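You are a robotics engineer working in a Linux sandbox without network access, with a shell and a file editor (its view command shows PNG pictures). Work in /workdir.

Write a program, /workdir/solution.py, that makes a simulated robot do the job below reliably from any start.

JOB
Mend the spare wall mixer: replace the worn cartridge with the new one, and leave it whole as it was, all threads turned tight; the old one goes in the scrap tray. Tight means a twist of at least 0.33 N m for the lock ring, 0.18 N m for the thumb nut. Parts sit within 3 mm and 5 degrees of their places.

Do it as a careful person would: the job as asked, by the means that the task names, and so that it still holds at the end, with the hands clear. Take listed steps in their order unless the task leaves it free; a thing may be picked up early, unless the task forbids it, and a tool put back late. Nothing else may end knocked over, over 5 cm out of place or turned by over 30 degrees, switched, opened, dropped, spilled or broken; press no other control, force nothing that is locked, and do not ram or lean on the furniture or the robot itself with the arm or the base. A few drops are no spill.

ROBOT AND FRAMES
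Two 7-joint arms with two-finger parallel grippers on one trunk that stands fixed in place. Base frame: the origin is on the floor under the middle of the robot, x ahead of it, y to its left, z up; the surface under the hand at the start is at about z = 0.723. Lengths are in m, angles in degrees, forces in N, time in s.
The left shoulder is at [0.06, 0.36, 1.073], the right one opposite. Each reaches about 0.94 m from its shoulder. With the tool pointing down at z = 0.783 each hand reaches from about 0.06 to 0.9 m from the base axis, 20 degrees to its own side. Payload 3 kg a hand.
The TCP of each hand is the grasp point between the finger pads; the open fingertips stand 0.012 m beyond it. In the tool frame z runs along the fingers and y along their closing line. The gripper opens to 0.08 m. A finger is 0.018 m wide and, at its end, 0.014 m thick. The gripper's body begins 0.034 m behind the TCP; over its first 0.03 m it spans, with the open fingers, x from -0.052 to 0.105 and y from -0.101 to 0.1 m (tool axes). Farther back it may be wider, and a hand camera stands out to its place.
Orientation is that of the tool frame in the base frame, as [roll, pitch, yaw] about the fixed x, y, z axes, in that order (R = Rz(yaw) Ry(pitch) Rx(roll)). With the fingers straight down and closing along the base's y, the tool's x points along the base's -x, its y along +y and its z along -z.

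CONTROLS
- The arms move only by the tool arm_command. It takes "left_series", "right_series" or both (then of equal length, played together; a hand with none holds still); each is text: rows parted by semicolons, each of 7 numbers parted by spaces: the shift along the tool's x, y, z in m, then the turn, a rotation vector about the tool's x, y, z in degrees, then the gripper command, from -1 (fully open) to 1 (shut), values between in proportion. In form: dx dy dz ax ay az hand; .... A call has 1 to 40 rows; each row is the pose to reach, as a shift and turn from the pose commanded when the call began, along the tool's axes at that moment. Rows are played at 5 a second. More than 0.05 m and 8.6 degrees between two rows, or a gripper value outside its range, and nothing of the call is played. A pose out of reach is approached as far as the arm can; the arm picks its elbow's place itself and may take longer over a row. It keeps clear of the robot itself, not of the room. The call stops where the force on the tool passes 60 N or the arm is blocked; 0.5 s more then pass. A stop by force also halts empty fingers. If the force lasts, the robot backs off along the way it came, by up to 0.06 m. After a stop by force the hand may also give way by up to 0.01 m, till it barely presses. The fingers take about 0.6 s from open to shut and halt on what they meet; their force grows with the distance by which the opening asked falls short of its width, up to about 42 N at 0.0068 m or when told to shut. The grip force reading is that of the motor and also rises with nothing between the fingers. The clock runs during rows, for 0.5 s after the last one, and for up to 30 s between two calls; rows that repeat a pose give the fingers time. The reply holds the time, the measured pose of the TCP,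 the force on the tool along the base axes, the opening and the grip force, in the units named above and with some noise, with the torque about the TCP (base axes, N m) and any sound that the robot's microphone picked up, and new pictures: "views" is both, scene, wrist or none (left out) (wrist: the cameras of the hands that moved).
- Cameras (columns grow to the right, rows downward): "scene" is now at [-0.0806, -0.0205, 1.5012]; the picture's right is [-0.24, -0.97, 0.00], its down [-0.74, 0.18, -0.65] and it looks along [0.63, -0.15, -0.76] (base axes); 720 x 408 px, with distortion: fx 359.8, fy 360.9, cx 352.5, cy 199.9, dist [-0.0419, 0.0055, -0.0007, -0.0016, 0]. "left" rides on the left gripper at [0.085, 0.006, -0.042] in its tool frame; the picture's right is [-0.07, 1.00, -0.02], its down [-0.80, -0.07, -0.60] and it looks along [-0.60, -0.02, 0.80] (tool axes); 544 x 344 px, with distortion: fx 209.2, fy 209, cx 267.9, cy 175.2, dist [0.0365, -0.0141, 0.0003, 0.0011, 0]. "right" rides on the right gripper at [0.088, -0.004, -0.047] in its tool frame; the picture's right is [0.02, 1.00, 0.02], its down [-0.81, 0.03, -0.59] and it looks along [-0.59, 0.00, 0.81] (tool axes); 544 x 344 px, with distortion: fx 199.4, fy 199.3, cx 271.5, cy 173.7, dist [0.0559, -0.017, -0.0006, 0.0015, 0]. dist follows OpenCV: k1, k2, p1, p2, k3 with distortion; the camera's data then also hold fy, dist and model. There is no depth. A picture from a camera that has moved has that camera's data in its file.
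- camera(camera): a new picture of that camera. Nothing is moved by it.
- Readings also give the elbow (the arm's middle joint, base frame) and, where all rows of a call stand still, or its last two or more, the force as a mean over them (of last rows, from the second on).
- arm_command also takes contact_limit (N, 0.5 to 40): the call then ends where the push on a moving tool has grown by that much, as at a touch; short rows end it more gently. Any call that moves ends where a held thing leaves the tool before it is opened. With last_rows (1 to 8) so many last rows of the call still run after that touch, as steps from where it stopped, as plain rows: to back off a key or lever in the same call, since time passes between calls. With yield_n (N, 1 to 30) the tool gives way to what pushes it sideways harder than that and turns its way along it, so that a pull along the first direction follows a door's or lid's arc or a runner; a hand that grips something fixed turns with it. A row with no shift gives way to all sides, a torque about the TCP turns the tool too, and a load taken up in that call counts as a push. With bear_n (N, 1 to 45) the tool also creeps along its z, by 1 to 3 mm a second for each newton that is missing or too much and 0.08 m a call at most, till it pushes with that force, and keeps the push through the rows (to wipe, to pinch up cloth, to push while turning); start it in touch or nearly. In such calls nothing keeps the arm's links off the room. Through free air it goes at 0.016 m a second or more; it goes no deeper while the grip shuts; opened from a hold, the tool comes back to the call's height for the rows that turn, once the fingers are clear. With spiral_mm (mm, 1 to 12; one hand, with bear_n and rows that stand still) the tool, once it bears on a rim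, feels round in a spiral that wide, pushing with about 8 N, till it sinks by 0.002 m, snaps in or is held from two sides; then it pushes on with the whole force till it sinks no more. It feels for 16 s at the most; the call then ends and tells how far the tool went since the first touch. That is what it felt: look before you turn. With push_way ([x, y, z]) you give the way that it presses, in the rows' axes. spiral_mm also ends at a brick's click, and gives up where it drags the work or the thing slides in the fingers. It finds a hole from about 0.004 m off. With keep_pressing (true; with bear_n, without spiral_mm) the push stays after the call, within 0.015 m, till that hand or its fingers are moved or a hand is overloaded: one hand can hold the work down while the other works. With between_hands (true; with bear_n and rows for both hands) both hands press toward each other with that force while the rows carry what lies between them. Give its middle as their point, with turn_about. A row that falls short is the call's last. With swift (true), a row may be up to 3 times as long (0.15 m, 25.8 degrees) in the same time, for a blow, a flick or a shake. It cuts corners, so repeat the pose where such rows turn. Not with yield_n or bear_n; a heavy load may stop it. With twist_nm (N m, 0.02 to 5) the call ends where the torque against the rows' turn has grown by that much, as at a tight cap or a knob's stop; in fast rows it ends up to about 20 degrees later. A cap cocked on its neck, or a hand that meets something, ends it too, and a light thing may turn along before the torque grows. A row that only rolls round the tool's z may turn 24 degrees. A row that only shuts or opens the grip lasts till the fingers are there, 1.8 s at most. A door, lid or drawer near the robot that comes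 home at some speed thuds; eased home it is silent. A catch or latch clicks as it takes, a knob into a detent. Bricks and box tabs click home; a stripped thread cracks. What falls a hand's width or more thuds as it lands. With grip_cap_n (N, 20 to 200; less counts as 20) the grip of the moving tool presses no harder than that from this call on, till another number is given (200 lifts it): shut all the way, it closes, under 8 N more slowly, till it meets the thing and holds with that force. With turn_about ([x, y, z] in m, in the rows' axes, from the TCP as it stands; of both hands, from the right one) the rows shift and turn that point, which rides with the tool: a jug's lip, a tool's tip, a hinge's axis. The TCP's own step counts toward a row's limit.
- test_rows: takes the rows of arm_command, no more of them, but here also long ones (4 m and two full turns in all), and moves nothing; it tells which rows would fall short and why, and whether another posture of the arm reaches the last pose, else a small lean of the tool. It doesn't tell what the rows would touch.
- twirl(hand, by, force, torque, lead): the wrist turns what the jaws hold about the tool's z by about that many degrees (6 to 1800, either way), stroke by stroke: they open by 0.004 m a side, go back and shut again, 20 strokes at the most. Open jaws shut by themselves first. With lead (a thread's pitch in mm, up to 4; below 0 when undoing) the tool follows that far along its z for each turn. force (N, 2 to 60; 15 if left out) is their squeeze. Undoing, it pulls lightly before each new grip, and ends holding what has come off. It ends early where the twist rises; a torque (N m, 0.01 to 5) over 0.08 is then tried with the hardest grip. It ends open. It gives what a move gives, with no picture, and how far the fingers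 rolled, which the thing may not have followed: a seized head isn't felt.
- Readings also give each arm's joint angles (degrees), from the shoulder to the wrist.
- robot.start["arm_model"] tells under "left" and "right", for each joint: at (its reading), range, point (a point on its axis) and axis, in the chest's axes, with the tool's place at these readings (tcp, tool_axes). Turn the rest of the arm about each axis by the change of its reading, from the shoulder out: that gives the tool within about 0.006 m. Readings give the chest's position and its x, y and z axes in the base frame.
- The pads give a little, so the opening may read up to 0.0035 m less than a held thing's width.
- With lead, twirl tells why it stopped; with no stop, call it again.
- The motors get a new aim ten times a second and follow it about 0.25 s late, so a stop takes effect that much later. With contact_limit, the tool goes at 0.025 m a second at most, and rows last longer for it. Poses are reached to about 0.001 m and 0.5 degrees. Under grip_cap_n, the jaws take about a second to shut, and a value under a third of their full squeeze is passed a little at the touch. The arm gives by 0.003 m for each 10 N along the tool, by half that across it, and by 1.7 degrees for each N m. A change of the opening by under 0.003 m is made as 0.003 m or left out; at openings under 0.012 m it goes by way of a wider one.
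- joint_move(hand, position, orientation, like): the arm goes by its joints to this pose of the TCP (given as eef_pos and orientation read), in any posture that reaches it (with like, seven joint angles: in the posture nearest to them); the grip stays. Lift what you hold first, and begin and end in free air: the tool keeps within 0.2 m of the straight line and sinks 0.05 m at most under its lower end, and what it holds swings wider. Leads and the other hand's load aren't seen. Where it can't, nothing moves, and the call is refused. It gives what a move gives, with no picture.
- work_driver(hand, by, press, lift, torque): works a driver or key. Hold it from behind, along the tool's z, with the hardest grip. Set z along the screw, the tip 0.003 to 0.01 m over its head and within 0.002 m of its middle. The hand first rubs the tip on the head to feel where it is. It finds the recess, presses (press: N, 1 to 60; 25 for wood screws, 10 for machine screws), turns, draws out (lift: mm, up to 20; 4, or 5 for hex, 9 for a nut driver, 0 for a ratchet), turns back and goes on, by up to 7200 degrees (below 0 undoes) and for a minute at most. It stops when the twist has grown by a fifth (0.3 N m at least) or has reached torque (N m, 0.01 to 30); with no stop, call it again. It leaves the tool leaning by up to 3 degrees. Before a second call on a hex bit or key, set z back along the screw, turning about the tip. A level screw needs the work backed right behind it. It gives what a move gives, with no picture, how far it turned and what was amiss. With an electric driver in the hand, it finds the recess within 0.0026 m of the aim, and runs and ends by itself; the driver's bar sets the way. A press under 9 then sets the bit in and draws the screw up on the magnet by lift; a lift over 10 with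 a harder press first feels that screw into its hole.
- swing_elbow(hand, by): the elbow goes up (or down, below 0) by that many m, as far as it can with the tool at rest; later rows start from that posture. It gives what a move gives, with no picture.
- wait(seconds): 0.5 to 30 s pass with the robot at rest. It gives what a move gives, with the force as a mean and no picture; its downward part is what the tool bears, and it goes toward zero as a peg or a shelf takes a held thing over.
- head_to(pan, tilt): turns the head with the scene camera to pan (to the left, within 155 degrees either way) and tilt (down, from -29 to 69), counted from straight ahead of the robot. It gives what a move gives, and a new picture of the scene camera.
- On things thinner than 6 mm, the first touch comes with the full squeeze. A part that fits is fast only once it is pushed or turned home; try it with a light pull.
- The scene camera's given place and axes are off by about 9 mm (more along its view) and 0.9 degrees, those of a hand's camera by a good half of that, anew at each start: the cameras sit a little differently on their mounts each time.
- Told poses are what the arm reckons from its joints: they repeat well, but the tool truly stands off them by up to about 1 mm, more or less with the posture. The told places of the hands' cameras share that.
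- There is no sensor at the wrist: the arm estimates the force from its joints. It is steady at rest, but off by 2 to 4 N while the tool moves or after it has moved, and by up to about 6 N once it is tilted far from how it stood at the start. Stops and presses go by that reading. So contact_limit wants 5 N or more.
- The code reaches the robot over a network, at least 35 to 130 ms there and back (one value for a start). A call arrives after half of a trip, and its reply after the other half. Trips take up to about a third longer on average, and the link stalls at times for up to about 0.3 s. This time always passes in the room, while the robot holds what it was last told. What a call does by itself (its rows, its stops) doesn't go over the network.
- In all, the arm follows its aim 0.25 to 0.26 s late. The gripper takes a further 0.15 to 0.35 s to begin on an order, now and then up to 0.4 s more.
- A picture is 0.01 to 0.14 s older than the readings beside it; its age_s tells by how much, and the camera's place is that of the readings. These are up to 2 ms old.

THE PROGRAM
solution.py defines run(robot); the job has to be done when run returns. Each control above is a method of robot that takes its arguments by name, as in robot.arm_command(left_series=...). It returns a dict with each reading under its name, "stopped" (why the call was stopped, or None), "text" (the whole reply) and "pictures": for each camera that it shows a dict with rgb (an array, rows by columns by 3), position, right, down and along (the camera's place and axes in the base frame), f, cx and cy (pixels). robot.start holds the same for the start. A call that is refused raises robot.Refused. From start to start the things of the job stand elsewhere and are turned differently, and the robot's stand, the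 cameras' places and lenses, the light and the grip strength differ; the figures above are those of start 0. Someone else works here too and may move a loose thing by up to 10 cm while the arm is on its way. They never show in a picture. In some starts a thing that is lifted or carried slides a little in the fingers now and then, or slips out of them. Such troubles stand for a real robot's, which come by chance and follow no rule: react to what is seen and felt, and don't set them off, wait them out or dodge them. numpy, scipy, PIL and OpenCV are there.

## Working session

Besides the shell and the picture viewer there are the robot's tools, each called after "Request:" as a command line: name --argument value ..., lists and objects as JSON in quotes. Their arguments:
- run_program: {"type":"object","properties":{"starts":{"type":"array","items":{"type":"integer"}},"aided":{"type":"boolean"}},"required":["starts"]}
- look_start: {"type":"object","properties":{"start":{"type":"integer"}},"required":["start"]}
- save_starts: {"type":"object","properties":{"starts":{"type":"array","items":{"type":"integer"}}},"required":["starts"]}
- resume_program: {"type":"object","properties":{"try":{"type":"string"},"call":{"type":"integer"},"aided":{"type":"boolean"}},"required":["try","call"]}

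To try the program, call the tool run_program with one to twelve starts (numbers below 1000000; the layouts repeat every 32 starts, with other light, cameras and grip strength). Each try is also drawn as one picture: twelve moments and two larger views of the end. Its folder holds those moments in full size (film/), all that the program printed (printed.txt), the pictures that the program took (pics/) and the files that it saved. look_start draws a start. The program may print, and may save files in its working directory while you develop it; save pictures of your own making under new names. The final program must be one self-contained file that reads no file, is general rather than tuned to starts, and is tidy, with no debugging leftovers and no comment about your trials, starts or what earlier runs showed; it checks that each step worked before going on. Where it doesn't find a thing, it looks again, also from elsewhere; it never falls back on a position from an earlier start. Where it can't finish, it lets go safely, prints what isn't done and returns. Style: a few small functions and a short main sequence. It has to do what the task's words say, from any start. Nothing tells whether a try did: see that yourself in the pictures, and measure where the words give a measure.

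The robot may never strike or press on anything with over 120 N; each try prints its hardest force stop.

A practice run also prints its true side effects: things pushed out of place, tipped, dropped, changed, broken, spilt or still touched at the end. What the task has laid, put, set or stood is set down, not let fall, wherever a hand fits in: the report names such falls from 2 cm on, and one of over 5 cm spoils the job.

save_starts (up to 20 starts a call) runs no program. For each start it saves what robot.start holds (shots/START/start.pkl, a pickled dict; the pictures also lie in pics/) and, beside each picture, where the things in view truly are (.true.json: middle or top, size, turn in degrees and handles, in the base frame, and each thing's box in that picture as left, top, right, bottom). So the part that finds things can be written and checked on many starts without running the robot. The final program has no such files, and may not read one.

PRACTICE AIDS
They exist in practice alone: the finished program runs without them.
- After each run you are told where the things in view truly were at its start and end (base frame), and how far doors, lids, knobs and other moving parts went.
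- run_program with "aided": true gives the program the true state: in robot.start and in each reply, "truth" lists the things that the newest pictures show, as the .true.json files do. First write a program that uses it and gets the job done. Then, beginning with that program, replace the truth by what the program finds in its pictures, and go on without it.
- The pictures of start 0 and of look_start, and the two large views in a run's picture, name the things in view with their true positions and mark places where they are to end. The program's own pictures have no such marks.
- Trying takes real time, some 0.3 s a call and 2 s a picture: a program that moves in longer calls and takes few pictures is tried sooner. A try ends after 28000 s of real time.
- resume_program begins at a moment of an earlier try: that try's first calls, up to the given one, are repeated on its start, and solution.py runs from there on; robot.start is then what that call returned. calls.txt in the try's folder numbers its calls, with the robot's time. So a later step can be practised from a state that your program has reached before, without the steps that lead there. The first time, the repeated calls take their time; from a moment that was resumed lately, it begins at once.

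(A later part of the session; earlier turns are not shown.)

View /workdir/dev/m1.png

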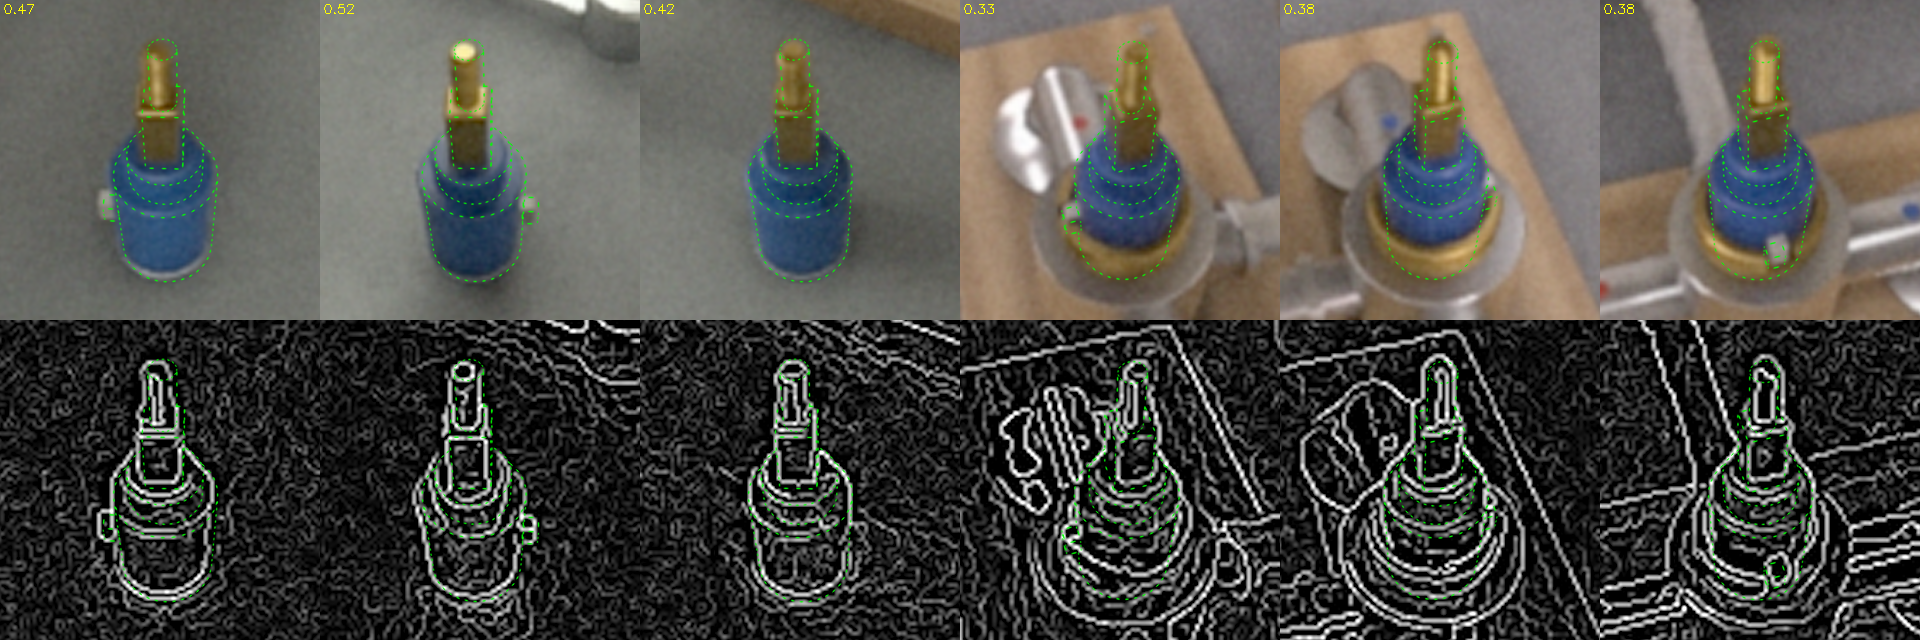

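```bash
cd /workdir && cat build.sh && wc -l src/* && cat src/a_head.py src/b_arm.py
```

```text
#!/bin/bash
cd /workdir/src
if [ "$1" = final ]; then cat [a-h]_*.py > ../solution.py; else cat [a-h]_*.py z_dev.py $1 > ../solution.py; fi
python3 -m py_compile ../solution.py && wc -l ../solution.py
  127 src/a_head.py
   90 src/b_arm.py
  102 src/c_view.py
   63 src/d_parts.py
  110 src/e_bench.py
  190 src/f_find.py
  157 src/g_handle.py
  100 src/h_steps.py
   13 src/x1.py
  101 src/z_dev.py
 1053 total
"""Mends the spare wall mixer: takes it apart, swaps the cartridge and builds it up again.

Poses are 4 x 4 matrices in the base frame. A part's frame has its origin under its axis, z along
the axis and -x toward its blade or key. The mixer's frame lies likewise on the table. A hand's
frame has its origin at the TCP, z toward the wrist and -x toward the camera.
"""
import itertools
from dataclasses import dataclass
from functools import cached_property

import cv2
import numpy as np
from numpy.linalg import inv, norm
from scipy import ndimage
from scipy.optimize import least_squares
from scipy.spatial import ConvexHull, cKDTree
from scipy.spatial.transform import Rotation

MM = 0.001


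class Trouble(Exception):
    """A step did not work."""


# ---------------------------------------------------------------- geometry

def pose(x=0.0, y=0.0, z=0.0, yaw=0.0, pitch=0.0, roll=0.0):
    """The pose, or array of poses, with this shift and these turns in degrees."""
    values = np.stack(np.broadcast_arrays(x, y, z, yaw, pitch, roll), -1)
    flat = values.reshape(-1, 6)
    result = np.tile(np.eye(4), (len(flat), 1, 1))
    result[:, :3, :3] = Rotation.from_euler("ZYX", flat[:, 3:], degrees=True).as_matrix()
    result[:, :3, 3] = flat[:, :3]
    return result.reshape(*values.shape[:-1], 4, 4)


def numbers(frame):
    """The arguments for which pose() gives this frame."""
    return np.r_[frame[:3, 3], Rotation.from_matrix(frame[:3, :3]).as_euler("ZYX", degrees=True)]


def placed(frame, points):
    return np.asarray(points) @ frame[:3, :3].T + frame[:3, 3]


def raised(frame, height):
    return pose(z=height) @ frame


def bearing(vector):
    return np.degrees(np.arctan2(vector[1], vector[0]))


def tilt_of(frame):
    return np.degrees(np.arccos(np.clip(frame[2, 2], -1, 1)))


def wrapped(angle, middle=0.0):
    return (angle - middle + 180) % 360 - 180 + middle


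def apart(a, b):
    """The level distance between two poses."""
    return norm(a[:2, 3] - b[:2, 3])


def level_grid(centre, reach, step):
    ticks = np.arange(-round(reach / step), round(reach / step) + 1) * step
    x, y = np.meshgrid(ticks, ticks, indexing="ij")
    return np.dstack([x, y, 0 * x]) + centre


def block(*ranges, step=8):
    """Points all over a box, from its ranges along x, y and z in mm."""
    ticks = [np.linspace(low, high, int((high - low) / step) + 2) for low, high in ranges]
    points = np.stack(np.meshgrid(*ticks), -1).reshape(-1, 3)
    return points[((points == points.min(0)) | (points == points.max(0))).any(1)] * MM


def lathe(*profile, sides=32):
    """The corners of a turned solid with these (radius, height) pairs."""
    angle = (np.arange(sides) + 0.5) * 2 * np.pi / sides
    return np.concatenate([np.c_[r * np.cos(angle), r * np.sin(angle), 0 * angle + z] for r, z in profile])


def bar(*sections):
    """The corners of a bar along x with these (x, half width, bottom, top) sections."""
    return np.array([[x, side * half, z] for x, half, *heights in sections for z in heights for side in (-1, 1)])


class Shape:
    """Short edge pieces of some convex solids and of the rims of their holes, all given in mm."""

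    def __init__(self, solids, rims, unit):
        self.hulls = [ConvexHull(corners * unit) for corners in solids]
        self.middle = self.hulls[0].min_bound / 2 + self.hulls[0].max_bound / 2
        edges = []
        for hull in self.hulls:
            for (face, k), other in np.ndenumerate(hull.neighbors):
                n0, n1 = hull.equations[[face, other], :3]
                if face < other and n0 @ n1 < 0.999:
                    edges.append((*hull.points[np.delete(hull.simplices[face], k)], n0, n1, n0 @ n1 < 0.87))
        for rim in rims:
            normal, rim = [0, 0, 1 if rim[0, 2] else -1], rim * unit
            edges += [(a, b, normal, normal, True) for a, b in zip(rim, np.roll(rim, 1, 0))]
        pieces = []
        for a, b, *faces in edges:
            count = 1 if norm(b - a) < 6 * MM else int(norm(b - a) / (3 * MM)) + 1
            pieces += [(a + (b - a) * (k + 0.5) / count, (b - a) / count, *faces) for k in range(count)]
        self.points, self.spans, *self.normals, self.sharp = map(np.array, zip(*pieces))

    def outline(self, eyes):
        """Which pieces show as an edge from each of these places."""
        front0, front1 = (eyes @ n.T > (n * self.points).sum(1) for n in self.normals)
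        return (front0 != front1) | (front0 & self.sharp)

    def hides(self, points, eye):
        hidden = np.zeros(len(points), bool)
        for hull in self.hulls:
            normals, offsets = hull.equations[:, :3].T, hull.equations[:, 3] + 0.3 * MM
            rate = (eye - points) @ normals + 1e-12
            crossing = -(points @ normals + offsets) / rate
            hidden |= np.where(rate < 0, crossing, 0).max(1) < np.where(rate > 0, crossing, 1).min(1)
        return hidden


# ---------------------------------------------------------------- arms

TOOL = np.diag([-1.0, 1.0, -1.0, 1.0])  # the tool's frame in the hand's, and the other way round
TIPS, PALM, WRIST, WIDE = 12 * MM, 34 * MM, 210 * MM, 80 * MM
ARM_FOLDED, ARM_LENGTH = 0.32, 0.77  # from the shoulder to the wrist, with some to spare
GRIPPER_BODY = block((-105, 52), (-101, 101), (34, 110), step=11)


class Arm:
    """One arm with its last readings."""

    def __init__(self, robot, name):
        self.robot, self.name = robot, name
        self.side = 1 if name == "left" else -1
        self.shoulder = np.array([0.06, 0.36 * self.side, 1.073])
        self.home = pose(0.36, 0.52 * self.side, 1.08)
        self.mount, self.gap = None, WIDE
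        self.read(robot.start)

    def read(self, reply):
        self.hand = pose(*reply[f"{self.name}_eef_pos"], *reply[f"{self.name}_orientation"][::-1]) @ TOOL
        self.opening = reply[f"{self.name}_opening"]
        return reply.get("stopped")

    def heading(self, frame):
        return bearing(frame[:3, 3] - self.shoulder)

    def wrist_turn(self, hand):
        """How far the last joint stands from the middle of its range."""
        return wrapped(bearing(hand[:, 0]) - self.heading(hand) + 45 * self.side)

    def stretch(self, hand):
        return norm(placed(hand, [0, 0, WRIST]) - self.shoulder)

    def reaches(self, hand):
        return ARM_FOLDED < self.stretch(hand) < ARM_LENGTH and abs(self.wrist_turn(hand)) < 145

    def way_to(self, goal, step, turn):
        """Poses from here to the goal, turning the way round that the wrist allows."""
        ends = np.array([numbers(self.hand), numbers(goal)])
        ends[:, 3] = [self.wrist_turn(end) + self.heading(end) - 45 * self.side for end in (self.hand, goal)]
        change = ends[1] - ends[0]
        return pose(*np.linspace(*ends, int(max(norm(change[:3]) / step, norm(change[3:]) / turn)) + 2)[1:].T)

    def series(self, hands):
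        steps = TOOL @ inv(self.hand) @ hands @ TOOL
        turns = Rotation.from_matrix(steps[:, :3, :3]).as_rotvec(degrees=True)
        rows = [[*step[:3, 3], *turn, 1 - 2 * self.gap / WIDE] for step, turn in zip(steps, turns)]
        return {f"{self.name}_series": "; ".join(" ".join(f"{value:.5f}" for value in row) for row in rows)}

    def play(self, hands, **options):
        return self.read(self.robot.arm_command(**self.series(hands), **options))

    def move(self, goal, step=35 * MM, within=2 * MM):
        """Goes through free air to the goal."""
        for _ in range(3):
            way = self.way_to(goal, step, 7.5)
            for first in range(0, len(way), 22):
                stopped = self.play(way[first:first + 22])
                if stopped:
                    raise Trouble(f"the {self.name} arm {stopped}")
            miss = numbers(inv(goal) @ self.hand)
            if norm(miss[:3]) < within:
                break
        if norm(miss[:3]) > within + 3 * MM or norm(miss[3:]) > 3:
            raise Trouble(f"the {self.name} arm falls short")

    def press(self, depth, force, step=2 * MM):
        """Goes straight down by this much at most. Tells whether it met something."""
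        sinks = np.linspace(0, -depth, min(int(abs(depth) / step) + 2, 41))[1:]
        return bool(self.play(raised(self.hand, sinks), contact_limit=force))

    def jaws(self, gap):
        self.gap = min(gap, WIDE)
        self.play([self.hand])

    def fingers(self, gap):
        """Points on each of the two fingers, in the hand's frame."""
        points = block((-9.5, 9.5), (0, 15), (-12, 34))
        points[:, 1] = gap / 2 + points[:, 1] * np.interp(points[:, 2], [0, PALM], [1, 1.8])
        return [points, points * [1, -1, 1]]

    def bulk(self, gap):
        return np.concatenate([GRIPPER_BODY, *self.fingers(gap)])

    def look(self):
        picture = self.robot.camera(camera=self.name)["pictures"][self.name]
        return View(picture, self.mount, [placed(self.hand, finger) for finger in self.fingers(self.opening)])
```

```bash
cd /workdir && cat src/c_view.py src/d_parts.py src/e_bench.py
```

```text
# ---------------------------------------------------------------- pictures

class View:
    """A picture with its camera. `mount` corrects the camera's told place and axes."""

    def __init__(self, picture, mount=None, fingers=()):
        self.picture, self.fingers = picture, fingers
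        self.rgb = np.asarray(picture["rgb"], np.float32)
        self.lens = np.array([[picture["f"], 0, picture["cx"]],
                              [0, picture.get("fy", picture["f"]), picture["cy"]], [0, 0, 1]])
        self.distortion = np.array(picture.get("dist", np.zeros(5)), float)
        logs = np.log(cv2.GaussianBlur(self.rgb, (0, 0), 0.7) + 6)
        layers = [logs[..., 0] - logs[..., 1], logs[..., 2] - logs[..., 1], logs[..., 1]]
        self.red, self.blue, self.light = (layer - np.median(layer) for layer in layers)
        self.fields = {}
        self.remount(np.zeros(6) if mount is None else mount)

    def remount(self, mount):
        told = np.array([self.picture[name] for name in ("right", "down", "along")], float)
        self.eye = self.picture["position"] + mount[:3] @ told
        self.axes = Rotation.from_rotvec(mount[3:]).as_matrix() @ told

    def pixels(self, points):
        local = (points - self.eye) @ self.axes.T
        x, y = (local[..., k] / np.maximum(local[..., 2], MM) for k in (0, 1))
        k1, k2, p1, p2, k3 = self.distortion
        rr = np.minimum(x * x + y * y, 4)
        gain = 1 + rr * (k1 + rr * (k2 + rr * k3))
        bent = [x * gain + 2 * p1 * x * y + p2 * (rr + 2 * x * x),
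                y * gain + 2 * p2 * x * y + p1 * (rr + 2 * y * y)]
        return np.stack(bent, -1) * self.lens.diagonal()[:2] + self.lens[:2, 2]

    def sample(self, layer, points, outside=np.nan):
        """The values of a picture layer where these points show."""
        rows_columns = np.moveaxis(self.pixels(points), -1, 0)[::-1]
        return ndimage.map_coordinates(np.where(self.free, layer, outside), rows_columns, float, 1, cval=outside)

    @cached_property
    def free(self):
        """Where the hand's own fingers are not in the way."""
        mask = np.ones(self.rgb.shape[:2], np.uint8)
        for corners in self.fingers:
            cv2.fillConvexPoly(mask, cv2.convexHull(self.pixels(corners).round().astype(np.int32)), 0)
        return mask > 0

    @cached_property
    def ridges(self):
        """Thin edges at twice the picture's size, as the cosine and sine of twice their direction."""
        image = cv2.resize(np.sqrt(self.rgb + 10), None, fx=2, fy=2, interpolation=cv2.INTER_CUBIC)
        dy, dx = np.gradient(cv2.GaussianBlur(image, (0, 0), 1.4), axis=(0, 1))
        doubled = ((dx + 1j * dy) ** 2).sum(2)
        slope, angle = np.sqrt(abs(doubled)), np.angle(doubled) / 2
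        grid, across = np.indices(slope.shape), np.array([np.sin(angle), np.cos(angle)])
        beside = np.maximum(*(ndimage.map_coordinates(slope, grid + k * across, order=1) for k in (-1, 1)))
        edges = -doubled * (slope > beside) / (slope ** 2 + (4 * np.median(slope)) ** 2 + 1e-6)
        return np.dstack([edges.real, edges.imag]).astype(np.float32)

    @cached_property
    def busy(self):
        """How much edge there is near each pixel."""
        return cv2.GaussianBlur(norm(self.ridges, axis=2) ** 3, (0, 0), 8)[::2, ::2]

    def edge_match(self, starts, ends, blur):
        """For short lines in space: their lengths in the picture, and how well an edge runs along each."""
        if blur not in self.fields:
            self.fields[blur] = cv2.GaussianBlur(self.ridges, (0, 0), 2 * blur) * 5 * blur
        a, b = self.pixels(starts), self.pixels(ends)
        at, line = (a + b).T[::-1], (b - a) @ [1, 1j] + 1e-9
        cos, sin = (ndimage.map_coordinates(self.fields[blur][..., k], at + 0.5, order=1) for k in (0, 1))
        free = ndimage.map_coordinates(self.free, at / 2, order=0)
        return abs(line), np.where(free, ((cos + 1j * sin) * line.conj() / line).real, np.nan)


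def outline_score(views, shape, poses, blur, shown=None):
    """For each pose, the share of the shape's outline that lies on edges in the pictures."""
    total, length = np.zeros(len(poses)), np.full(len(poses), 1e-6)
    turns, shifts = poses[:, :3, :3], poses[:, :3, 3]
    for k, view in enumerate(views):
        outline = shape.outline(np.einsum("nij,ni->nj", turns, view.eye - shifts))
        which, piece = np.nonzero(outline if shown is None else outline & shown[k])
        middles = np.einsum("nij,nj->ni", turns[which], shape.points[piece]) + shifts[which]
        halves = np.einsum("nij,nj->ni", turns[which], shape.spans[piece]) / 2
        size, match = view.edge_match(middles - halves, middles + halves, blur)
        total += np.bincount(which, size * np.nan_to_num(match), len(poses))
        length += np.bincount(which, size * np.where(np.isnan(match), 0.3, 1), len(poses))
    return total / length


def fit_outline(views, shape, guess, spread):
    """The best pose near the guess, and its score. `spread` is the doubt in each argument of pose()."""
    random = np.random.default_rng(0)
    best, scatter = np.zeros(6), np.diag(np.square(spread))
    for blur in (2, 2, 1.2, 1.2, 1.2, 0.7, 0.7, 0.7, 0.7):
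        into_part = inv(guess @ pose(*best))
        shown = [~shape.hides(shape.points, placed(into_part, view.eye)) for view in views]
        trials = np.vstack([best, random.multivariate_normal(best, scatter, 300)])
        scores = outline_score(views, shape, guess @ pose(*trials.T), blur, shown)
        leaders = trials[np.argsort(-scores)[:30]]
        best, scatter = leaders[0], 1.5 * np.cov(leaders.T)
    return guess @ pose(*best), scores.max()


# ---------------------------------------------------------------- the mixer's make

# Lengths are in mm for a mixer of the usual size; the cameras measure the size of this one.
MARKS = np.array([[0, 46.35, 55], [0, -46.35, 55],  # the hot and the cold dot, then the board's screws
                  [47.4, 116.45, 16.7], [47.4, -115.55, 16.7], [-38.1, 116.45, 16.7], [-38.1, -115.55, 16.7]])
BOARD = (-52, 62), (-129, 129), (0, 16)
CASTINGS = [((-24, 24), (-24, 24), (0, 70)), ((-12, 12), (-12, 12), (0, 82)), ((-10, 10), (-86, 86), (0, 55)),
            ((-28, 28), (-104, 104), (0, 27)), ((24, 155), (-10, 95), (0, 58))]
COLLAR_TOP, STUD_TOP, SPOUT_END = 82, 134.8, 150
CARTRIDGE = [lathe((12.2, 0), (12.2, 33.1)), lathe((8.6, 33.1), (8.6, 40.8)), lathe((5.8, 40.8), (5.8, 58.3), sides=4),
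             lathe((2.7, 58.3), (2.7, 72.5), sides=16), bar((-12, 2.1, 14, 19.9), (-15.8, 2.1, 14, 19.9))]
COLOURS = {
    "wood": lambda view: (view.red - view.blue > 0.3) & (view.red > 0.08) & (view.red < 0.5),
    "red": lambda view: view.red > 0.55,
    "blue": lambda view: view.blue - view.red > 0.5,
    "brass": lambda view: view.red - view.blue > 0.45,
    "brown": lambda view: (view.red - view.blue > 0.12) & (view.red < 0.55),
    "black": lambda view: (view.light < -0.35) & (abs(view.red - view.blue) < 0.35),
    "chrome": lambda view: abs(view.red - view.blue) < 0.35,
}


@dataclass(eq=False)
class Part:
    name: str
    shape: Shape
    colour: str
    seat: float  # the height of its foot in the whole mixer
    holds: list  # ways to grip it: TCP over its foot, width, degrees between like grips; the first is for fitting
    keyed: bool = False  # whether it fits only one way round
    thread: tuple = None  # length, pitch in mm, torque to tighten it
    push: float = 8.0
    pose: np.ndarray = None

    @property
    def middle(self):
        return placed(self.pose, self.shape.middle)


def make_parts(unit):
    """The parts from the top down, and the new cartridge."""
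    def part(name, solids, rims, colour, seat, ledges, **more):
        palm_over_stud = (STUD_TOP - seat) * unit - PALM
        holds = [(max(ledge * unit + TIPS, palm_over_stud) + 1.5 * MM, width * unit, turn)
                 for ledge, width, turn in ledges]
        return Part(name, Shape(solids, rims, unit), colour, seat * unit, holds, **more)

    blade = bar((-11, 8, 1.2, 10.2), (-77, 5.9, 0.3, 9.7), (-79.8, 3.4, 0.3, 9.7))
    stem_and_neck = [(45, 8, 90), (33.6, 17, 15)]
    return [
        part("thumb nut", [lathe((11.7, 0), (11.7, 14.3), (10, 17.3))], [], "black", 123.3, [(3, 23, 15)],
             thread=(3.7 * unit, 1.0, 0.3)),
        part("lever", [lathe((13, 0), (13, 18.5), (10.7, 20)), blade], [lathe((6.1, z), sides=4) for z in (0, 20)],
             "chrome", 103.3, [(3, 26, 180)], keyed=True),
        part("cover sleeve", [lathe((25, 0), (25, 29), (23, 32.1))], [lathe((9.2, 32.1)), lathe((22, 0))],
             "chrome", 70.3, [(2, 49.5, 15)]),
        part("lock ring", [lathe((20.6, 0), (20.6, 26.3))], [lathe((8.9, 26.3)), lathe((17, 0))],
             "brass", 73, [(2, 41.3, 15)], thread=(4.5 * unit, 1.5, 0.5)),
        part("worn cartridge", CARTRIDGE, [], "brown", 61.5, stem_and_neck, keyed=True, push=35),
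        part("new cartridge", CARTRIDGE, [], "blue", 61.5, stem_and_neck, keyed=True, push=35),
    ]


# ---------------------------------------------------------------- the work place

TRAY_RIM = [((x, x), (-60, 60), (28, 28)) for x in (-49, 49)] + [((-49, 49), (y, y), (28, 28)) for y in (-60, 60)]
TRAY_FLOOR = 4 * MM


class Bench:
    """What is known of the work place, and the arms' ways through it."""

    def __init__(self, robot):
        self.robot = robot
        self.arms = [Arm(robot, "left"), Arm(robot, "right")]
        self.mixer = self.tray = self.held = self.grip = None  # grip: the held part's pose in the hand
        self.unit, self.parts = MM, []

    def seat(self, part):
        return raised(self.mixer, part.seat)

    def on_mixer(self, part):
        return part.pose is not None and apart(part.pose, self.mixer) < 15 * MM

    def floor(self, points):
        """These points, let down on the table, the board or the tray's floor."""
        local = placed(inv(self.mixer), points)[..., :2] / self.unit
        low, high = np.transpose(BOARD)
        height = ((low[:2] < local) & (local < high[:2])).all(-1) * high[2] * self.unit
        if self.tray is not None:
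            height += (abs(placed(inv(self.tray), points)[..., :2]) < [0.049, 0.06]).all(-1) * TRAY_FLOOR
        return np.stack([points[..., 0], points[..., 1], self.mixer[2, 3] + height], -1)

    def obstacles(self, leave_out):
        points = [placed(self.mixer, block(*box) * self.unit / MM) for box in [BOARD, *CASTINGS]]
        points += [placed(self.tray, block(*box)) for box in TRAY_RIM if self.tray is not None]
        points += [placed(part.pose, part.shape.points) for part in self.parts
                   if part.pose is not None and part not in leave_out]
        return np.concatenate(points)

    def headroom(self, leave_out=()):
        """A function that tells how far a set of points stays above all that stands on the table."""
        def cells(points):
            return tuple(np.clip((points[:, :2] + [0, 0.9]) / (3 * MM), 0, 599).astype(int).T)

        heights, solid = np.full((600, 600), self.mixer[2, 3]), self.obstacles(leave_out)
        np.maximum.at(heights, cells(solid), solid[:, 2])
        heights = ndimage.maximum_filter(heights, 5)
        return lambda points: (points[:, 2] - heights[cells(points)]).min()

    def travel(self, goal, within=2 * MM):
        """Takes the hand to the goal, high enough to pass over everything, and feels its way down."""
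        arm, room = self.arm, self.headroom([self.held])
        bulk = arm.bulk(arm.opening)
        if self.held:
            bulk = np.vstack([bulk, placed(self.grip, self.held.shape.points)])
        level = 15 * MM + max(hand[2, 3] - room(placed(hand, bulk)) for hand in arm.way_to(goal, 6 * MM, 3))
        if apart(arm.hand, goal) > 0.05:
            level = max(level, self.mixer[2, 3] + 0.11)
        if arm.hand[2, 3] < level - MM:
            arm.move(raised(arm.hand, level - arm.hand[2, 3]), 15 * MM)
        if goal[2, 3] < level - MM:
            arm.move(raised(goal, level - goal[2, 3]))
            if arm.press(level - goal[2, 3], 12, 5 * MM):
                raise Trouble("the hand met something on its way down")
        arm.move(goal, within=within)

    def change_to(self, arm):
        if arm is not self.arm:
            self.travel(self.arm.home)
            self.arm = arm
        if arm.mount is None:
            survey_mixer(self, MOUNT)

    def behind(self, points):
        """How far points lie behind the end of the spout, where the leaflet may stand."""
        return placed(inv(self.mixer), points)[..., 0] - SPOUT_END * self.unit

    def drawn_in(self, hand):
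        """The pose moved toward the robot until the hand is clear of the leaflet and within reach."""
        hand = pose(*-max(0, self.behind(hand[:3, 3]) + 0.115) * self.mixer[:3, 0]) @ hand
        inward = (self.arm.shoulder - hand[:3, 3]) * [0.01, 0.01, 0]
        while self.arm.stretch(hand) > ARM_LENGTH:
            hand = pose(*inward) @ hand
        while self.arm.stretch(hand) < ARM_FOLDED:
            hand = pose(x=0.01) @ hand
        return hand

    def look_from(self, hand):
        hand = self.drawn_in(hand)
        self.travel(raised(hand, max(0, 15 * MM - self.headroom()(placed(hand, self.arm.bulk(self.arm.opening))))))
        return self.arm.look()

    def look_around(self, point):
        """Three close pictures of this point, by an arm that gets near it."""
        if norm((point - self.arm.shoulder)[:2]) > ARM_LENGTH + 0.05:
            self.change_to(min(self.arms, key=lambda arm: norm(point - arm.shoulder)))
        above = self.drawn_in(raised(pose(*point), 0.04))
        turn = np.interp(apart(above, pose(*point)), [0.04, 0.2], [90, 40])
        turn *= np.sign(self.arm.wrist_turn(self.arm.hand) - 45 * self.arm.side)
        return [self.look_from(above @ pose(yaw=self.arm.heading(above) + way * turn)) for way in (1, -1, 0)]

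    def look_about(self, first):
        """Wide pictures, one by one: of this point, then of all the table."""
        points = placed(self.mixer, [(x, y, 0) for x in (0, -0.2) for y in (-0.5, -0.25, 0, 0.25)])
        for point in [first, *sorted(points, key=lambda point: norm(point - first))]:
            if norm((point - self.arm.shoulder)[:2]) > ARM_LENGTH + 0.15:
                self.change_to(min(self.arms, key=lambda arm: norm(point - arm.shoulder)))
            above = pose(*point[:2], self.mixer[2, 3] + 0.22, bearing(self.mixer[:, 0]))
            yield self.look_from(above @ pose(x=-0.04, pitch=15))
```

```bash
cd /workdir && cat src/f_find.py src/g_handle.py
```

```text
# ---------------------------------------------------------------- finding things

MOUNT, PLACE, EVERYTHING = slice(0, 6), slice(6, 9), slice(0, 11)  # the unknowns of fit_mixer
ROUGH_TABLE = 0.723
GOOD_MATCH = 0.3


def spot_board(views):
    """The mixer's rough pose from the border of its wooden board, or None."""
    step = 5 * MM
    grid = level_grid([0.6, 0, ROUGH_TABLE + 15 * MM], 0.7, step)
    seen = np.array([view.sample(COLOURS["wood"](view), grid) for view in views])
    wood = np.nansum(seen, 0) / np.maximum(np.isfinite(seen).sum(0), 1)
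    best, found = 0.3, None
    for yaw in range(-60, 61, 3):
        local = abs(placed(pose(yaw=-yaw), level_grid(0, 0.18, step)))
        outside = np.maximum(local[..., 0] - 0.06, local[..., 1] - 0.136)
        inner, outer = (-0.025 < outside) & (outside < 0), (0.005 < outside) & (outside < 0.03)
        score = cv2.filter2D(wood, -1, inner / inner.sum() - outer / outer.sum(), borderType=cv2.BORDER_CONSTANT)
        if score.max() > best:
            best, found = score.max(), pose(*grid.reshape(-1, 3)[score.argmax(), :2], ROUGH_TABLE, yaw)
    return found


def find_mark(view, point, red, reach):
    """The pixel of a small round spot near this point that is redder, or else bluer, than its ground."""
    grid = level_grid(point, reach + 8 * MM, 0.5 * MM)
    patch = view.sample(view.red if red else view.blue - view.red, grid)
    if np.isnan(patch).any():
        return None
    disc = cv2.getStructuringElement(cv2.MORPH_ELLIPSE, (25, 25))
    spots = cv2.morphologyEx(cv2.GaussianBlur(patch, (0, 0), 1).astype(np.float32), cv2.MORPH_TOPHAT, disc)
    peak = (cv2.GaussianBlur(spots, (0, 0), 3) * (norm(grid - point, axis=2) < reach)).argmax()
    labels = ndimage.label(spots > 0.4 * spots.flat[peak])[0]
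    blob = labels == labels.flat[peak]
    if spots.flat[peak] < 0.2 or blob.sum() < 30:
        return None
    narrow, wide = 4 * np.sqrt(np.linalg.eigvalsh(np.cov(grid[blob][:, :2].T)))
    if wide > min(12 * MM, 1.5 * narrow):
        return None
    return view.pixels(np.average(grid[blob], 0, np.minimum(spots[blob] / spots.flat[peak] - 0.4, 0.3)))


def fit_mixer(bench, views, unknowns):
    """Fits the camera's mount and the mixer's place, turn and size to the marks. Tells whether they agree."""
    mount = np.zeros(6) if bench.arm.mount is None else bench.arm.mount
    values = np.r_[mount, numbers(bench.mixer)[:4], bench.unit / MM]

    def marks(trial):
        values[unknowns] = trial
        for view in views:
            view.remount(values[MOUNT])
        return placed(pose(*values[6:10]), MARKS * values[10] * MM)

    def misses(trial):
        points = marks(trial)
        return np.concatenate([view.pixels(points[k]) - pixel for view, k, pixel in seen] + [20 * values[MOUNT]])

    for reach, loss in [(16 * MM, "soft_l1"), (5 * MM, "cauchy"), (4 * MM, "cauchy")][unknowns == PLACE:]:
        seen = [(view, k, pixel) for k, point in enumerate(marks(values[unknowns])) for view in views
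                if (pixel := find_mark(view, point, k == 0, reach)) is not None]
        fit = least_squares(misses, values[unknowns].copy(), loss=loss, f_scale=0.5, x_scale="jac")
        agreeing = (norm(misses(fit.x)[:-6].reshape(-1, 2), axis=1) < 1).sum()
    if agreeing < 2 * len(views) + 1:
        return False
    bench.arm.mount, bench.mixer, bench.unit = values[MOUNT], pose(*values[6:10]), values[10] * MM
    return True


def survey_mixer(bench, unknowns):
    """Shifted views give the mixer's size, turned and leaning ones the camera's mount."""
    middle = raised(bench.mixer, 0.05)
    heading = bench.arm.heading(middle) - bearing(middle[:, 0])
    turns = [pose(pitch=-40), pose(roll=-35), pose(roll=35),
             *pose(yaw=heading + np.array([90, 70, 0, -70, -90]), pitch=[0, -30, 0, -30, 0])]
    stands = [pose(z=0.25), pose(y=0.09, z=0.17), pose(y=-0.09, z=0.17), pose(x=-0.15, z=0.1),
              *(turn @ pose(z=0.15) for turn in turns if unknowns == EVERYTHING)]
    if not fit_mixer(bench, [bench.look_from(middle @ stand) for stand in stands], unknowns):
        raise Trouble("the marks on the mixer do not show")


def find_mixer(bench):
    """Finds the mixer, first in the opening pictures and else by turning the head."""
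    def pictures():
        yield bench.robot.start["pictures"]
        for arm in bench.arms:
            arm.move(arm.home)
        for pan, tilt in itertools.product((0, 25, -25), (48, 60)):
            yield bench.robot.head_to(pan=pan, tilt=tilt)["pictures"]

    for shown in pictures():
        bench.mixer = spot_board([View(picture) for picture in shown.values()])
        if bench.mixer is not None:
            bench.arms.sort(key=lambda arm: norm(bench.mixer[:3, 3] - arm.shoulder))
            bench.arm, idle = bench.arms
            idle.move(idle.home)
            try:
                return survey_mixer(bench, EVERYTHING)
            except Trouble as trouble:
                print(f"Looking again: {trouble}.")
    raise Trouble("the mixer is nowhere to be seen")


def spot_tray(bench, view):
    """The pose of the red tray if the picture shows all of it, or None."""
    grid = level_grid([*view.eye[:2], bench.mixer[2, 3] + 26 * MM], 0.4, 2 * MM)
    red = view.sample(COLOURS["red"](view), grid)
    labels = ndimage.label(ndimage.binary_opening(red > 0.5))[0]
    if not labels.any():
        return None
    blob = labels == np.bincount(labels[labels > 0]).argmax()
    centre, sides, yaw = cv2.minAreaRect(grid[blob][:, :2].astype(np.float32))
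    if min(sides) < 0.075 or max(sides) > 0.17 or np.isnan(red[ndimage.binary_dilation(blob)]).sum() > 20:
        return None
    yaw += 90 * (sides[0] > sides[1])
    return pose(*centre, bench.mixer[2, 3], wrapped(2 * yaw) / 2)


def find_tray(bench):
    first = placed(bench.mixer, [0, -0.15, 0]) if bench.tray is None else bench.tray[:3, 3]
    for view in bench.look_about(first):
        if (tray := spot_tray(bench, view)) is not None:
            bench.tray = tray
            return
    raise Trouble("the scrap tray is nowhere to be seen")


def colour_share(views, part, points):
    """How much of the part's colour shows around these points."""
    masks = [cv2.GaussianBlur(COLOURS[part.colour](view).astype(np.float32), (0, 0), 3) for view in views]
    return np.mean([view.sample(mask, points, 0) for view, mask in zip(views, masks)], 0)


def likely_poses(bench, views, part, centre, reach, step):
    """Resting poses around the centre in which the part matches the pictures, the best first."""
    spots = bench.floor(level_grid(centre, reach, step).reshape(-1, 3))
    middles = spots + part.shape.middle
    spots = spots[colour_share(views, part, middles) > 0.3]
    rests = pose(yaw=np.arange(0, 360, 6 if part.name == "lever" else 360))
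    poses = (pose(*spots.T)[:, None] @ rests).reshape(-1, 4, 4) if len(spots) else np.zeros((0, 4, 4))
    scores = np.concatenate([outline_score(views, part.shape, some, 2)
                             for some in np.array_split(poses, len(poses) // 2000 + 1)])
    poses = poses[np.argsort(-scores)[:(scores > 0.6 * GOOD_MATCH).sum()]]
    while len(poses):
        yield poses[0]
        poses = poses[norm(poses[:, :3, 3] - poses[0, :3, 3], axis=1) > 20 * MM]


def turned_to_key(views, part, found, unit):
    """The pose of the new cartridge, turned to where its white key shows, or where no blue rules it out."""
    poses = found @ pose(yaw=np.arange(0, 360, 3))
    scores = outline_score(views, part.shape, poses, 1)
    keys = (poses @ [-14.5 * unit, 0, 17.5 * unit, 1])[:, :3]
    for view in views:
        facing = ((view.eye - keys) * -poses[:, :3, 0]).sum(1) / norm((view.eye - keys)[:, :2], axis=1)
        scores += (facing > 0.55) * (0.3 - view.sample(COLOURS["blue"](view), keys, 0.3))
    return poses[ndimage.gaussian_filter1d(scores, 1.5, mode="wrap").argmax()]


def measure(bench, part, guess):
    """Looks closely for the part near the guessed pose. Tells whether it is there."""
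    top = placed(guess, part.shape.points)[:, 2].max()
    views = bench.look_around(np.r_[guess[:2, 3], top])
    seated = apart(guess, bench.mixer) < 15 * MM
    if not seated:
        guess = next(likely_poses(bench, views, part, guess[:3, 3], 20 * MM, 2.5 * MM), None)
        if guess is None:
            return False
    if part.colour == "blue":
        guess = turned_to_key(views, part, fit_outline(views, part.shape, guess, [MM, MM, MM, 0, 0, 0])[0], bench.unit)
    found, score = fit_outline(views, part.shape, guess, [MM, MM, 2 * MM, 3 * part.keyed, seated, seated])
    if score < GOOD_MATCH:
        return False
    part.pose = found
    return True


def locate(bench, part):
    """Finds the part: where it was left, or else anywhere on the table."""
    last = bench.mixer @ pose(y=-0.1) if part.pose is None else part.pose
    if part.pose is not None and measure(bench, part, part.pose):
        return
    part.pose = None
    for view in bench.look_about(last[:3, 3]):
        guesses = likely_poses(bench, [view], part, view.eye + 0.25 * view.axes[2], 0.26, 4 * MM)
        if any(measure(bench, part, guess) for guess in itertools.islice(guesses, 2)):
            return
    raise Trouble(f"the {part.name} is nowhere to be seen")


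# ---------------------------------------------------------------- handling parts

PLAY = 20 * MM  # how much wider than a part the jaws open


def workable(bench, arm, hand, width, room):
    """Whether the arm gets to this pose, touching nothing and keeping off the leaflet behind the work."""
    if not arm.reaches(hand):
        return False
    bulk = placed(hand, arm.bulk(min(width + PLAY, WIDE)))
    return room(bulk) > MM and bench.behind(bulk).max() < max(0, bench.behind(hand[:3, 3]) + 0.072)


def awkwardness(arm, hand):
    return 4 * tilt_of(hand) + abs(wrapped(bearing(hand[:, 0]) - arm.heading(hand) / 2))


def choose_grip(bench, part, goals, fitting):
    """The easiest (arm, hand pose, width) to take the part with and hold it at one of the goals, or None."""
    room = bench.headroom([other for other in bench.parts if other is part or bench.on_mixer(other)])
    if tilt_of(part.pose) < 8:
        part.pose = pose(*part.middle, bearing(part.pose[:, 0])) @ pose(*-part.shape.middle)
    grips = []
    for rank, (height, width, turn) in enumerate(part.holds[:1] if fitting else part.holds):
        for frame in part.pose @ pose(z=height, yaw=np.arange(0, 1 if fitting and part.keyed else 360, turn)):
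            leans = [0] if fitting or len(part.holds) == 1 else range(-30, 31, 10)
            for lean, arm in itertools.product(leans, bench.arms[:1] if fitting else bench.arms):
                hand = pose(*frame[:3, 3], bearing(frame[:, 1]) - 90, lean)
                grips.append((awkwardness(arm, hand) + 60 * rank + 150 * bench.arms.index(arm), arm, hand, width))
    for _, arm, hand, width in sorted(grips, key=lambda grip: grip[0]):
        ends = goals @ inv(part.pose) @ hand
        if workable(bench, arm, hand, width, room) and any(workable(bench, arm, end, width, room) for end in ends):
            return arm, hand, width
    return None


def easiest_goal(bench, goals):
    arm, room = bench.arm, bench.headroom([part for part in bench.parts if part is bench.held or bench.on_mixer(part)])
    goals = [goal for goal in goals if workable(bench, arm, raised(goal @ inv(bench.grip), 5 * MM), arm.opening, room)]
    if not goals:
        raise Trouble(f"the {bench.held.name} cannot be put there in this grip")
    return min(goals, key=lambda goal: awkwardness(arm, goal @ inv(bench.grip)))


def turned_round(frame):
    return frame @ pose(yaw=np.arange(0, 360, 15))


def free_places(bench, part, arms):
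    """Places on the table before the mixer with room around them, that these arms reach; the nearest first."""
    solid = cKDTree(bench.obstacles([part])[:, :2])
    spots = itertools.product(np.arange(-0.24, 0.01, 0.02), np.arange(-0.3, 0.31, 0.02))
    places = [bench.mixer @ pose(x, y) for x, y in sorted(spots, key=lambda spot: np.hypot(spot[0], spot[1] - 0.05))]
    return [place for place in places if all(norm(place[:2, 3] - arm.shoulder[:2]) < 0.72 for arm in arms)
            and solid.query(placed(place, part.shape.points)[:, :2])[0].min() > 0.07]


def grasp(bench, part, arm, hand, width):
    bench.change_to(arm)
    depth = placed(part.pose, part.shape.points)[:, 2].max() + TIPS + 20 * MM - hand[2, 3]
    bench.travel(raised(hand, depth), MM)
    if fit_outline([arm.look()], part.shape, part.pose, [MM, MM, 0, 0, 0, 0])[1] < 0.7 * GOOD_MATCH:
        raise Trouble(f"the {part.name} has moved")
    arm.jaws(width + PLAY)
    arm.press(depth, 10, 4 * MM)
    short = arm.hand[2, 3] - hand[2, 3]
    if short > 4 * MM:
        raise Trouble(f"the fingers met something beside the {part.name}")
    arm.move(raised(hand, max(0, short)), within=0.3 * MM)
    arm.jaws(0)
    if abs(arm.opening - width) > 4 * MM:
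        raise Trouble(f"the jaws did not close on the {part.name}")


def twirl(arm, **settings):
    """Turns what is between the jaws until the robot stops by itself, and tells why it did."""
    for _ in range(4):
        if stopped := arm.read(arm.robot.twirl(hand=arm.name, force=40, **settings)):
            break
    arm.gap = 0 if "still held" in str(stopped) else arm.opening
    return str(stopped)


def pick_up(bench, part, arm, hand, width):
    grasp(bench, part, arm, hand, width)
    grip = inv(arm.hand) @ part.pose
    if part.thread and bench.on_mixer(part):
        if "come off" not in twirl(arm, by=-1800, lead=-part.thread[1], torque=1.2):
            raise Trouble(f"the {part.name} did not come off its thread")
    bench.held, bench.grip = part, grip
    if bench.on_mixer(part) and arm.press(-entry(bench, part), 40, 4 * MM):
        raise Trouble(f"the {part.name} did not come away")


def entry(bench, part):
    """How far above its seat the part is clear of the mixer."""
    return (COLLAR_TOP if len(part.holds) > 1 else STUD_TOP) * bench.unit - part.seat + 6 * MM


def check_grip(bench, view):
    """Measures how the held part lies in the fingers by now."""
    arm, part = bench.arm, bench.held
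    found, score = fit_outline([view], part.shape, arm.hand @ bench.grip, [MM, MM, MM, 2 * part.keyed, 2, 2])
    return found, score


def set_down(bench, goal):
    arm, part = bench.arm, bench.held
    for _ in range(3):
        bench.travel(raised(goal @ inv(bench.grip), 15 * MM))
        if not arm.press(30 * MM, 6):
            raise Trouble(f"nothing is under the {part.name}")
        arm.jaws(arm.opening + PLAY / 2)
        arm.press(3 * MM, 6, MM)  # strips off a light part that clings to a pad
        withdraw(arm)
        arm.jaws(0)
        if arm.opening < 3 * MM:
            bench.held, part.pose = None, goal
            return arm.jaws(WIDE)
    raise Trouble(f"the {part.name} clings to the fingers")


def withdraw(arm):
    arm.jaws(arm.opening + PLAY / 2)
    arm.move(raised(arm.hand, 55 * MM), 15 * MM)


def hover_over(bench, place):
    """Carries the held part over this place. Gives the pose to put it in, and a picture from there."""
    goal = easiest_goal(bench, turned_round(place))
    bench.travel(raised(goal @ inv(bench.grip), 0.1))
    view = bench.arm.look()
    check_grip(bench, view)
    return goal, view


def park(bench, part, arms):
    """Moves the part to a free place on the table."""
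    places = free_places(bench, part, arms)[:12]
    plan = places and choose_grip(bench, part, turned_round(places[0]), False)
    if not plan:
        raise Trouble(f"there is no way to take the {part.name} and put it down")
    pick_up(bench, part, *plan)
    goal, view = hover_over(bench, places[0])
    set_down(bench, goal)


def fetch(bench, part, goals, fitting):
    """Takes the part in a grip that serves the goals, by way of the table if there is no such grip yet."""
    for _ in range(4):
        locate(bench, part)
        if plan := choose_grip(bench, part, goals, fitting):
            return pick_up(bench, part, *plan)
        park(bench, part, bench.arms)
    raise Trouble(f"no grip on the {part.name} serves")
```

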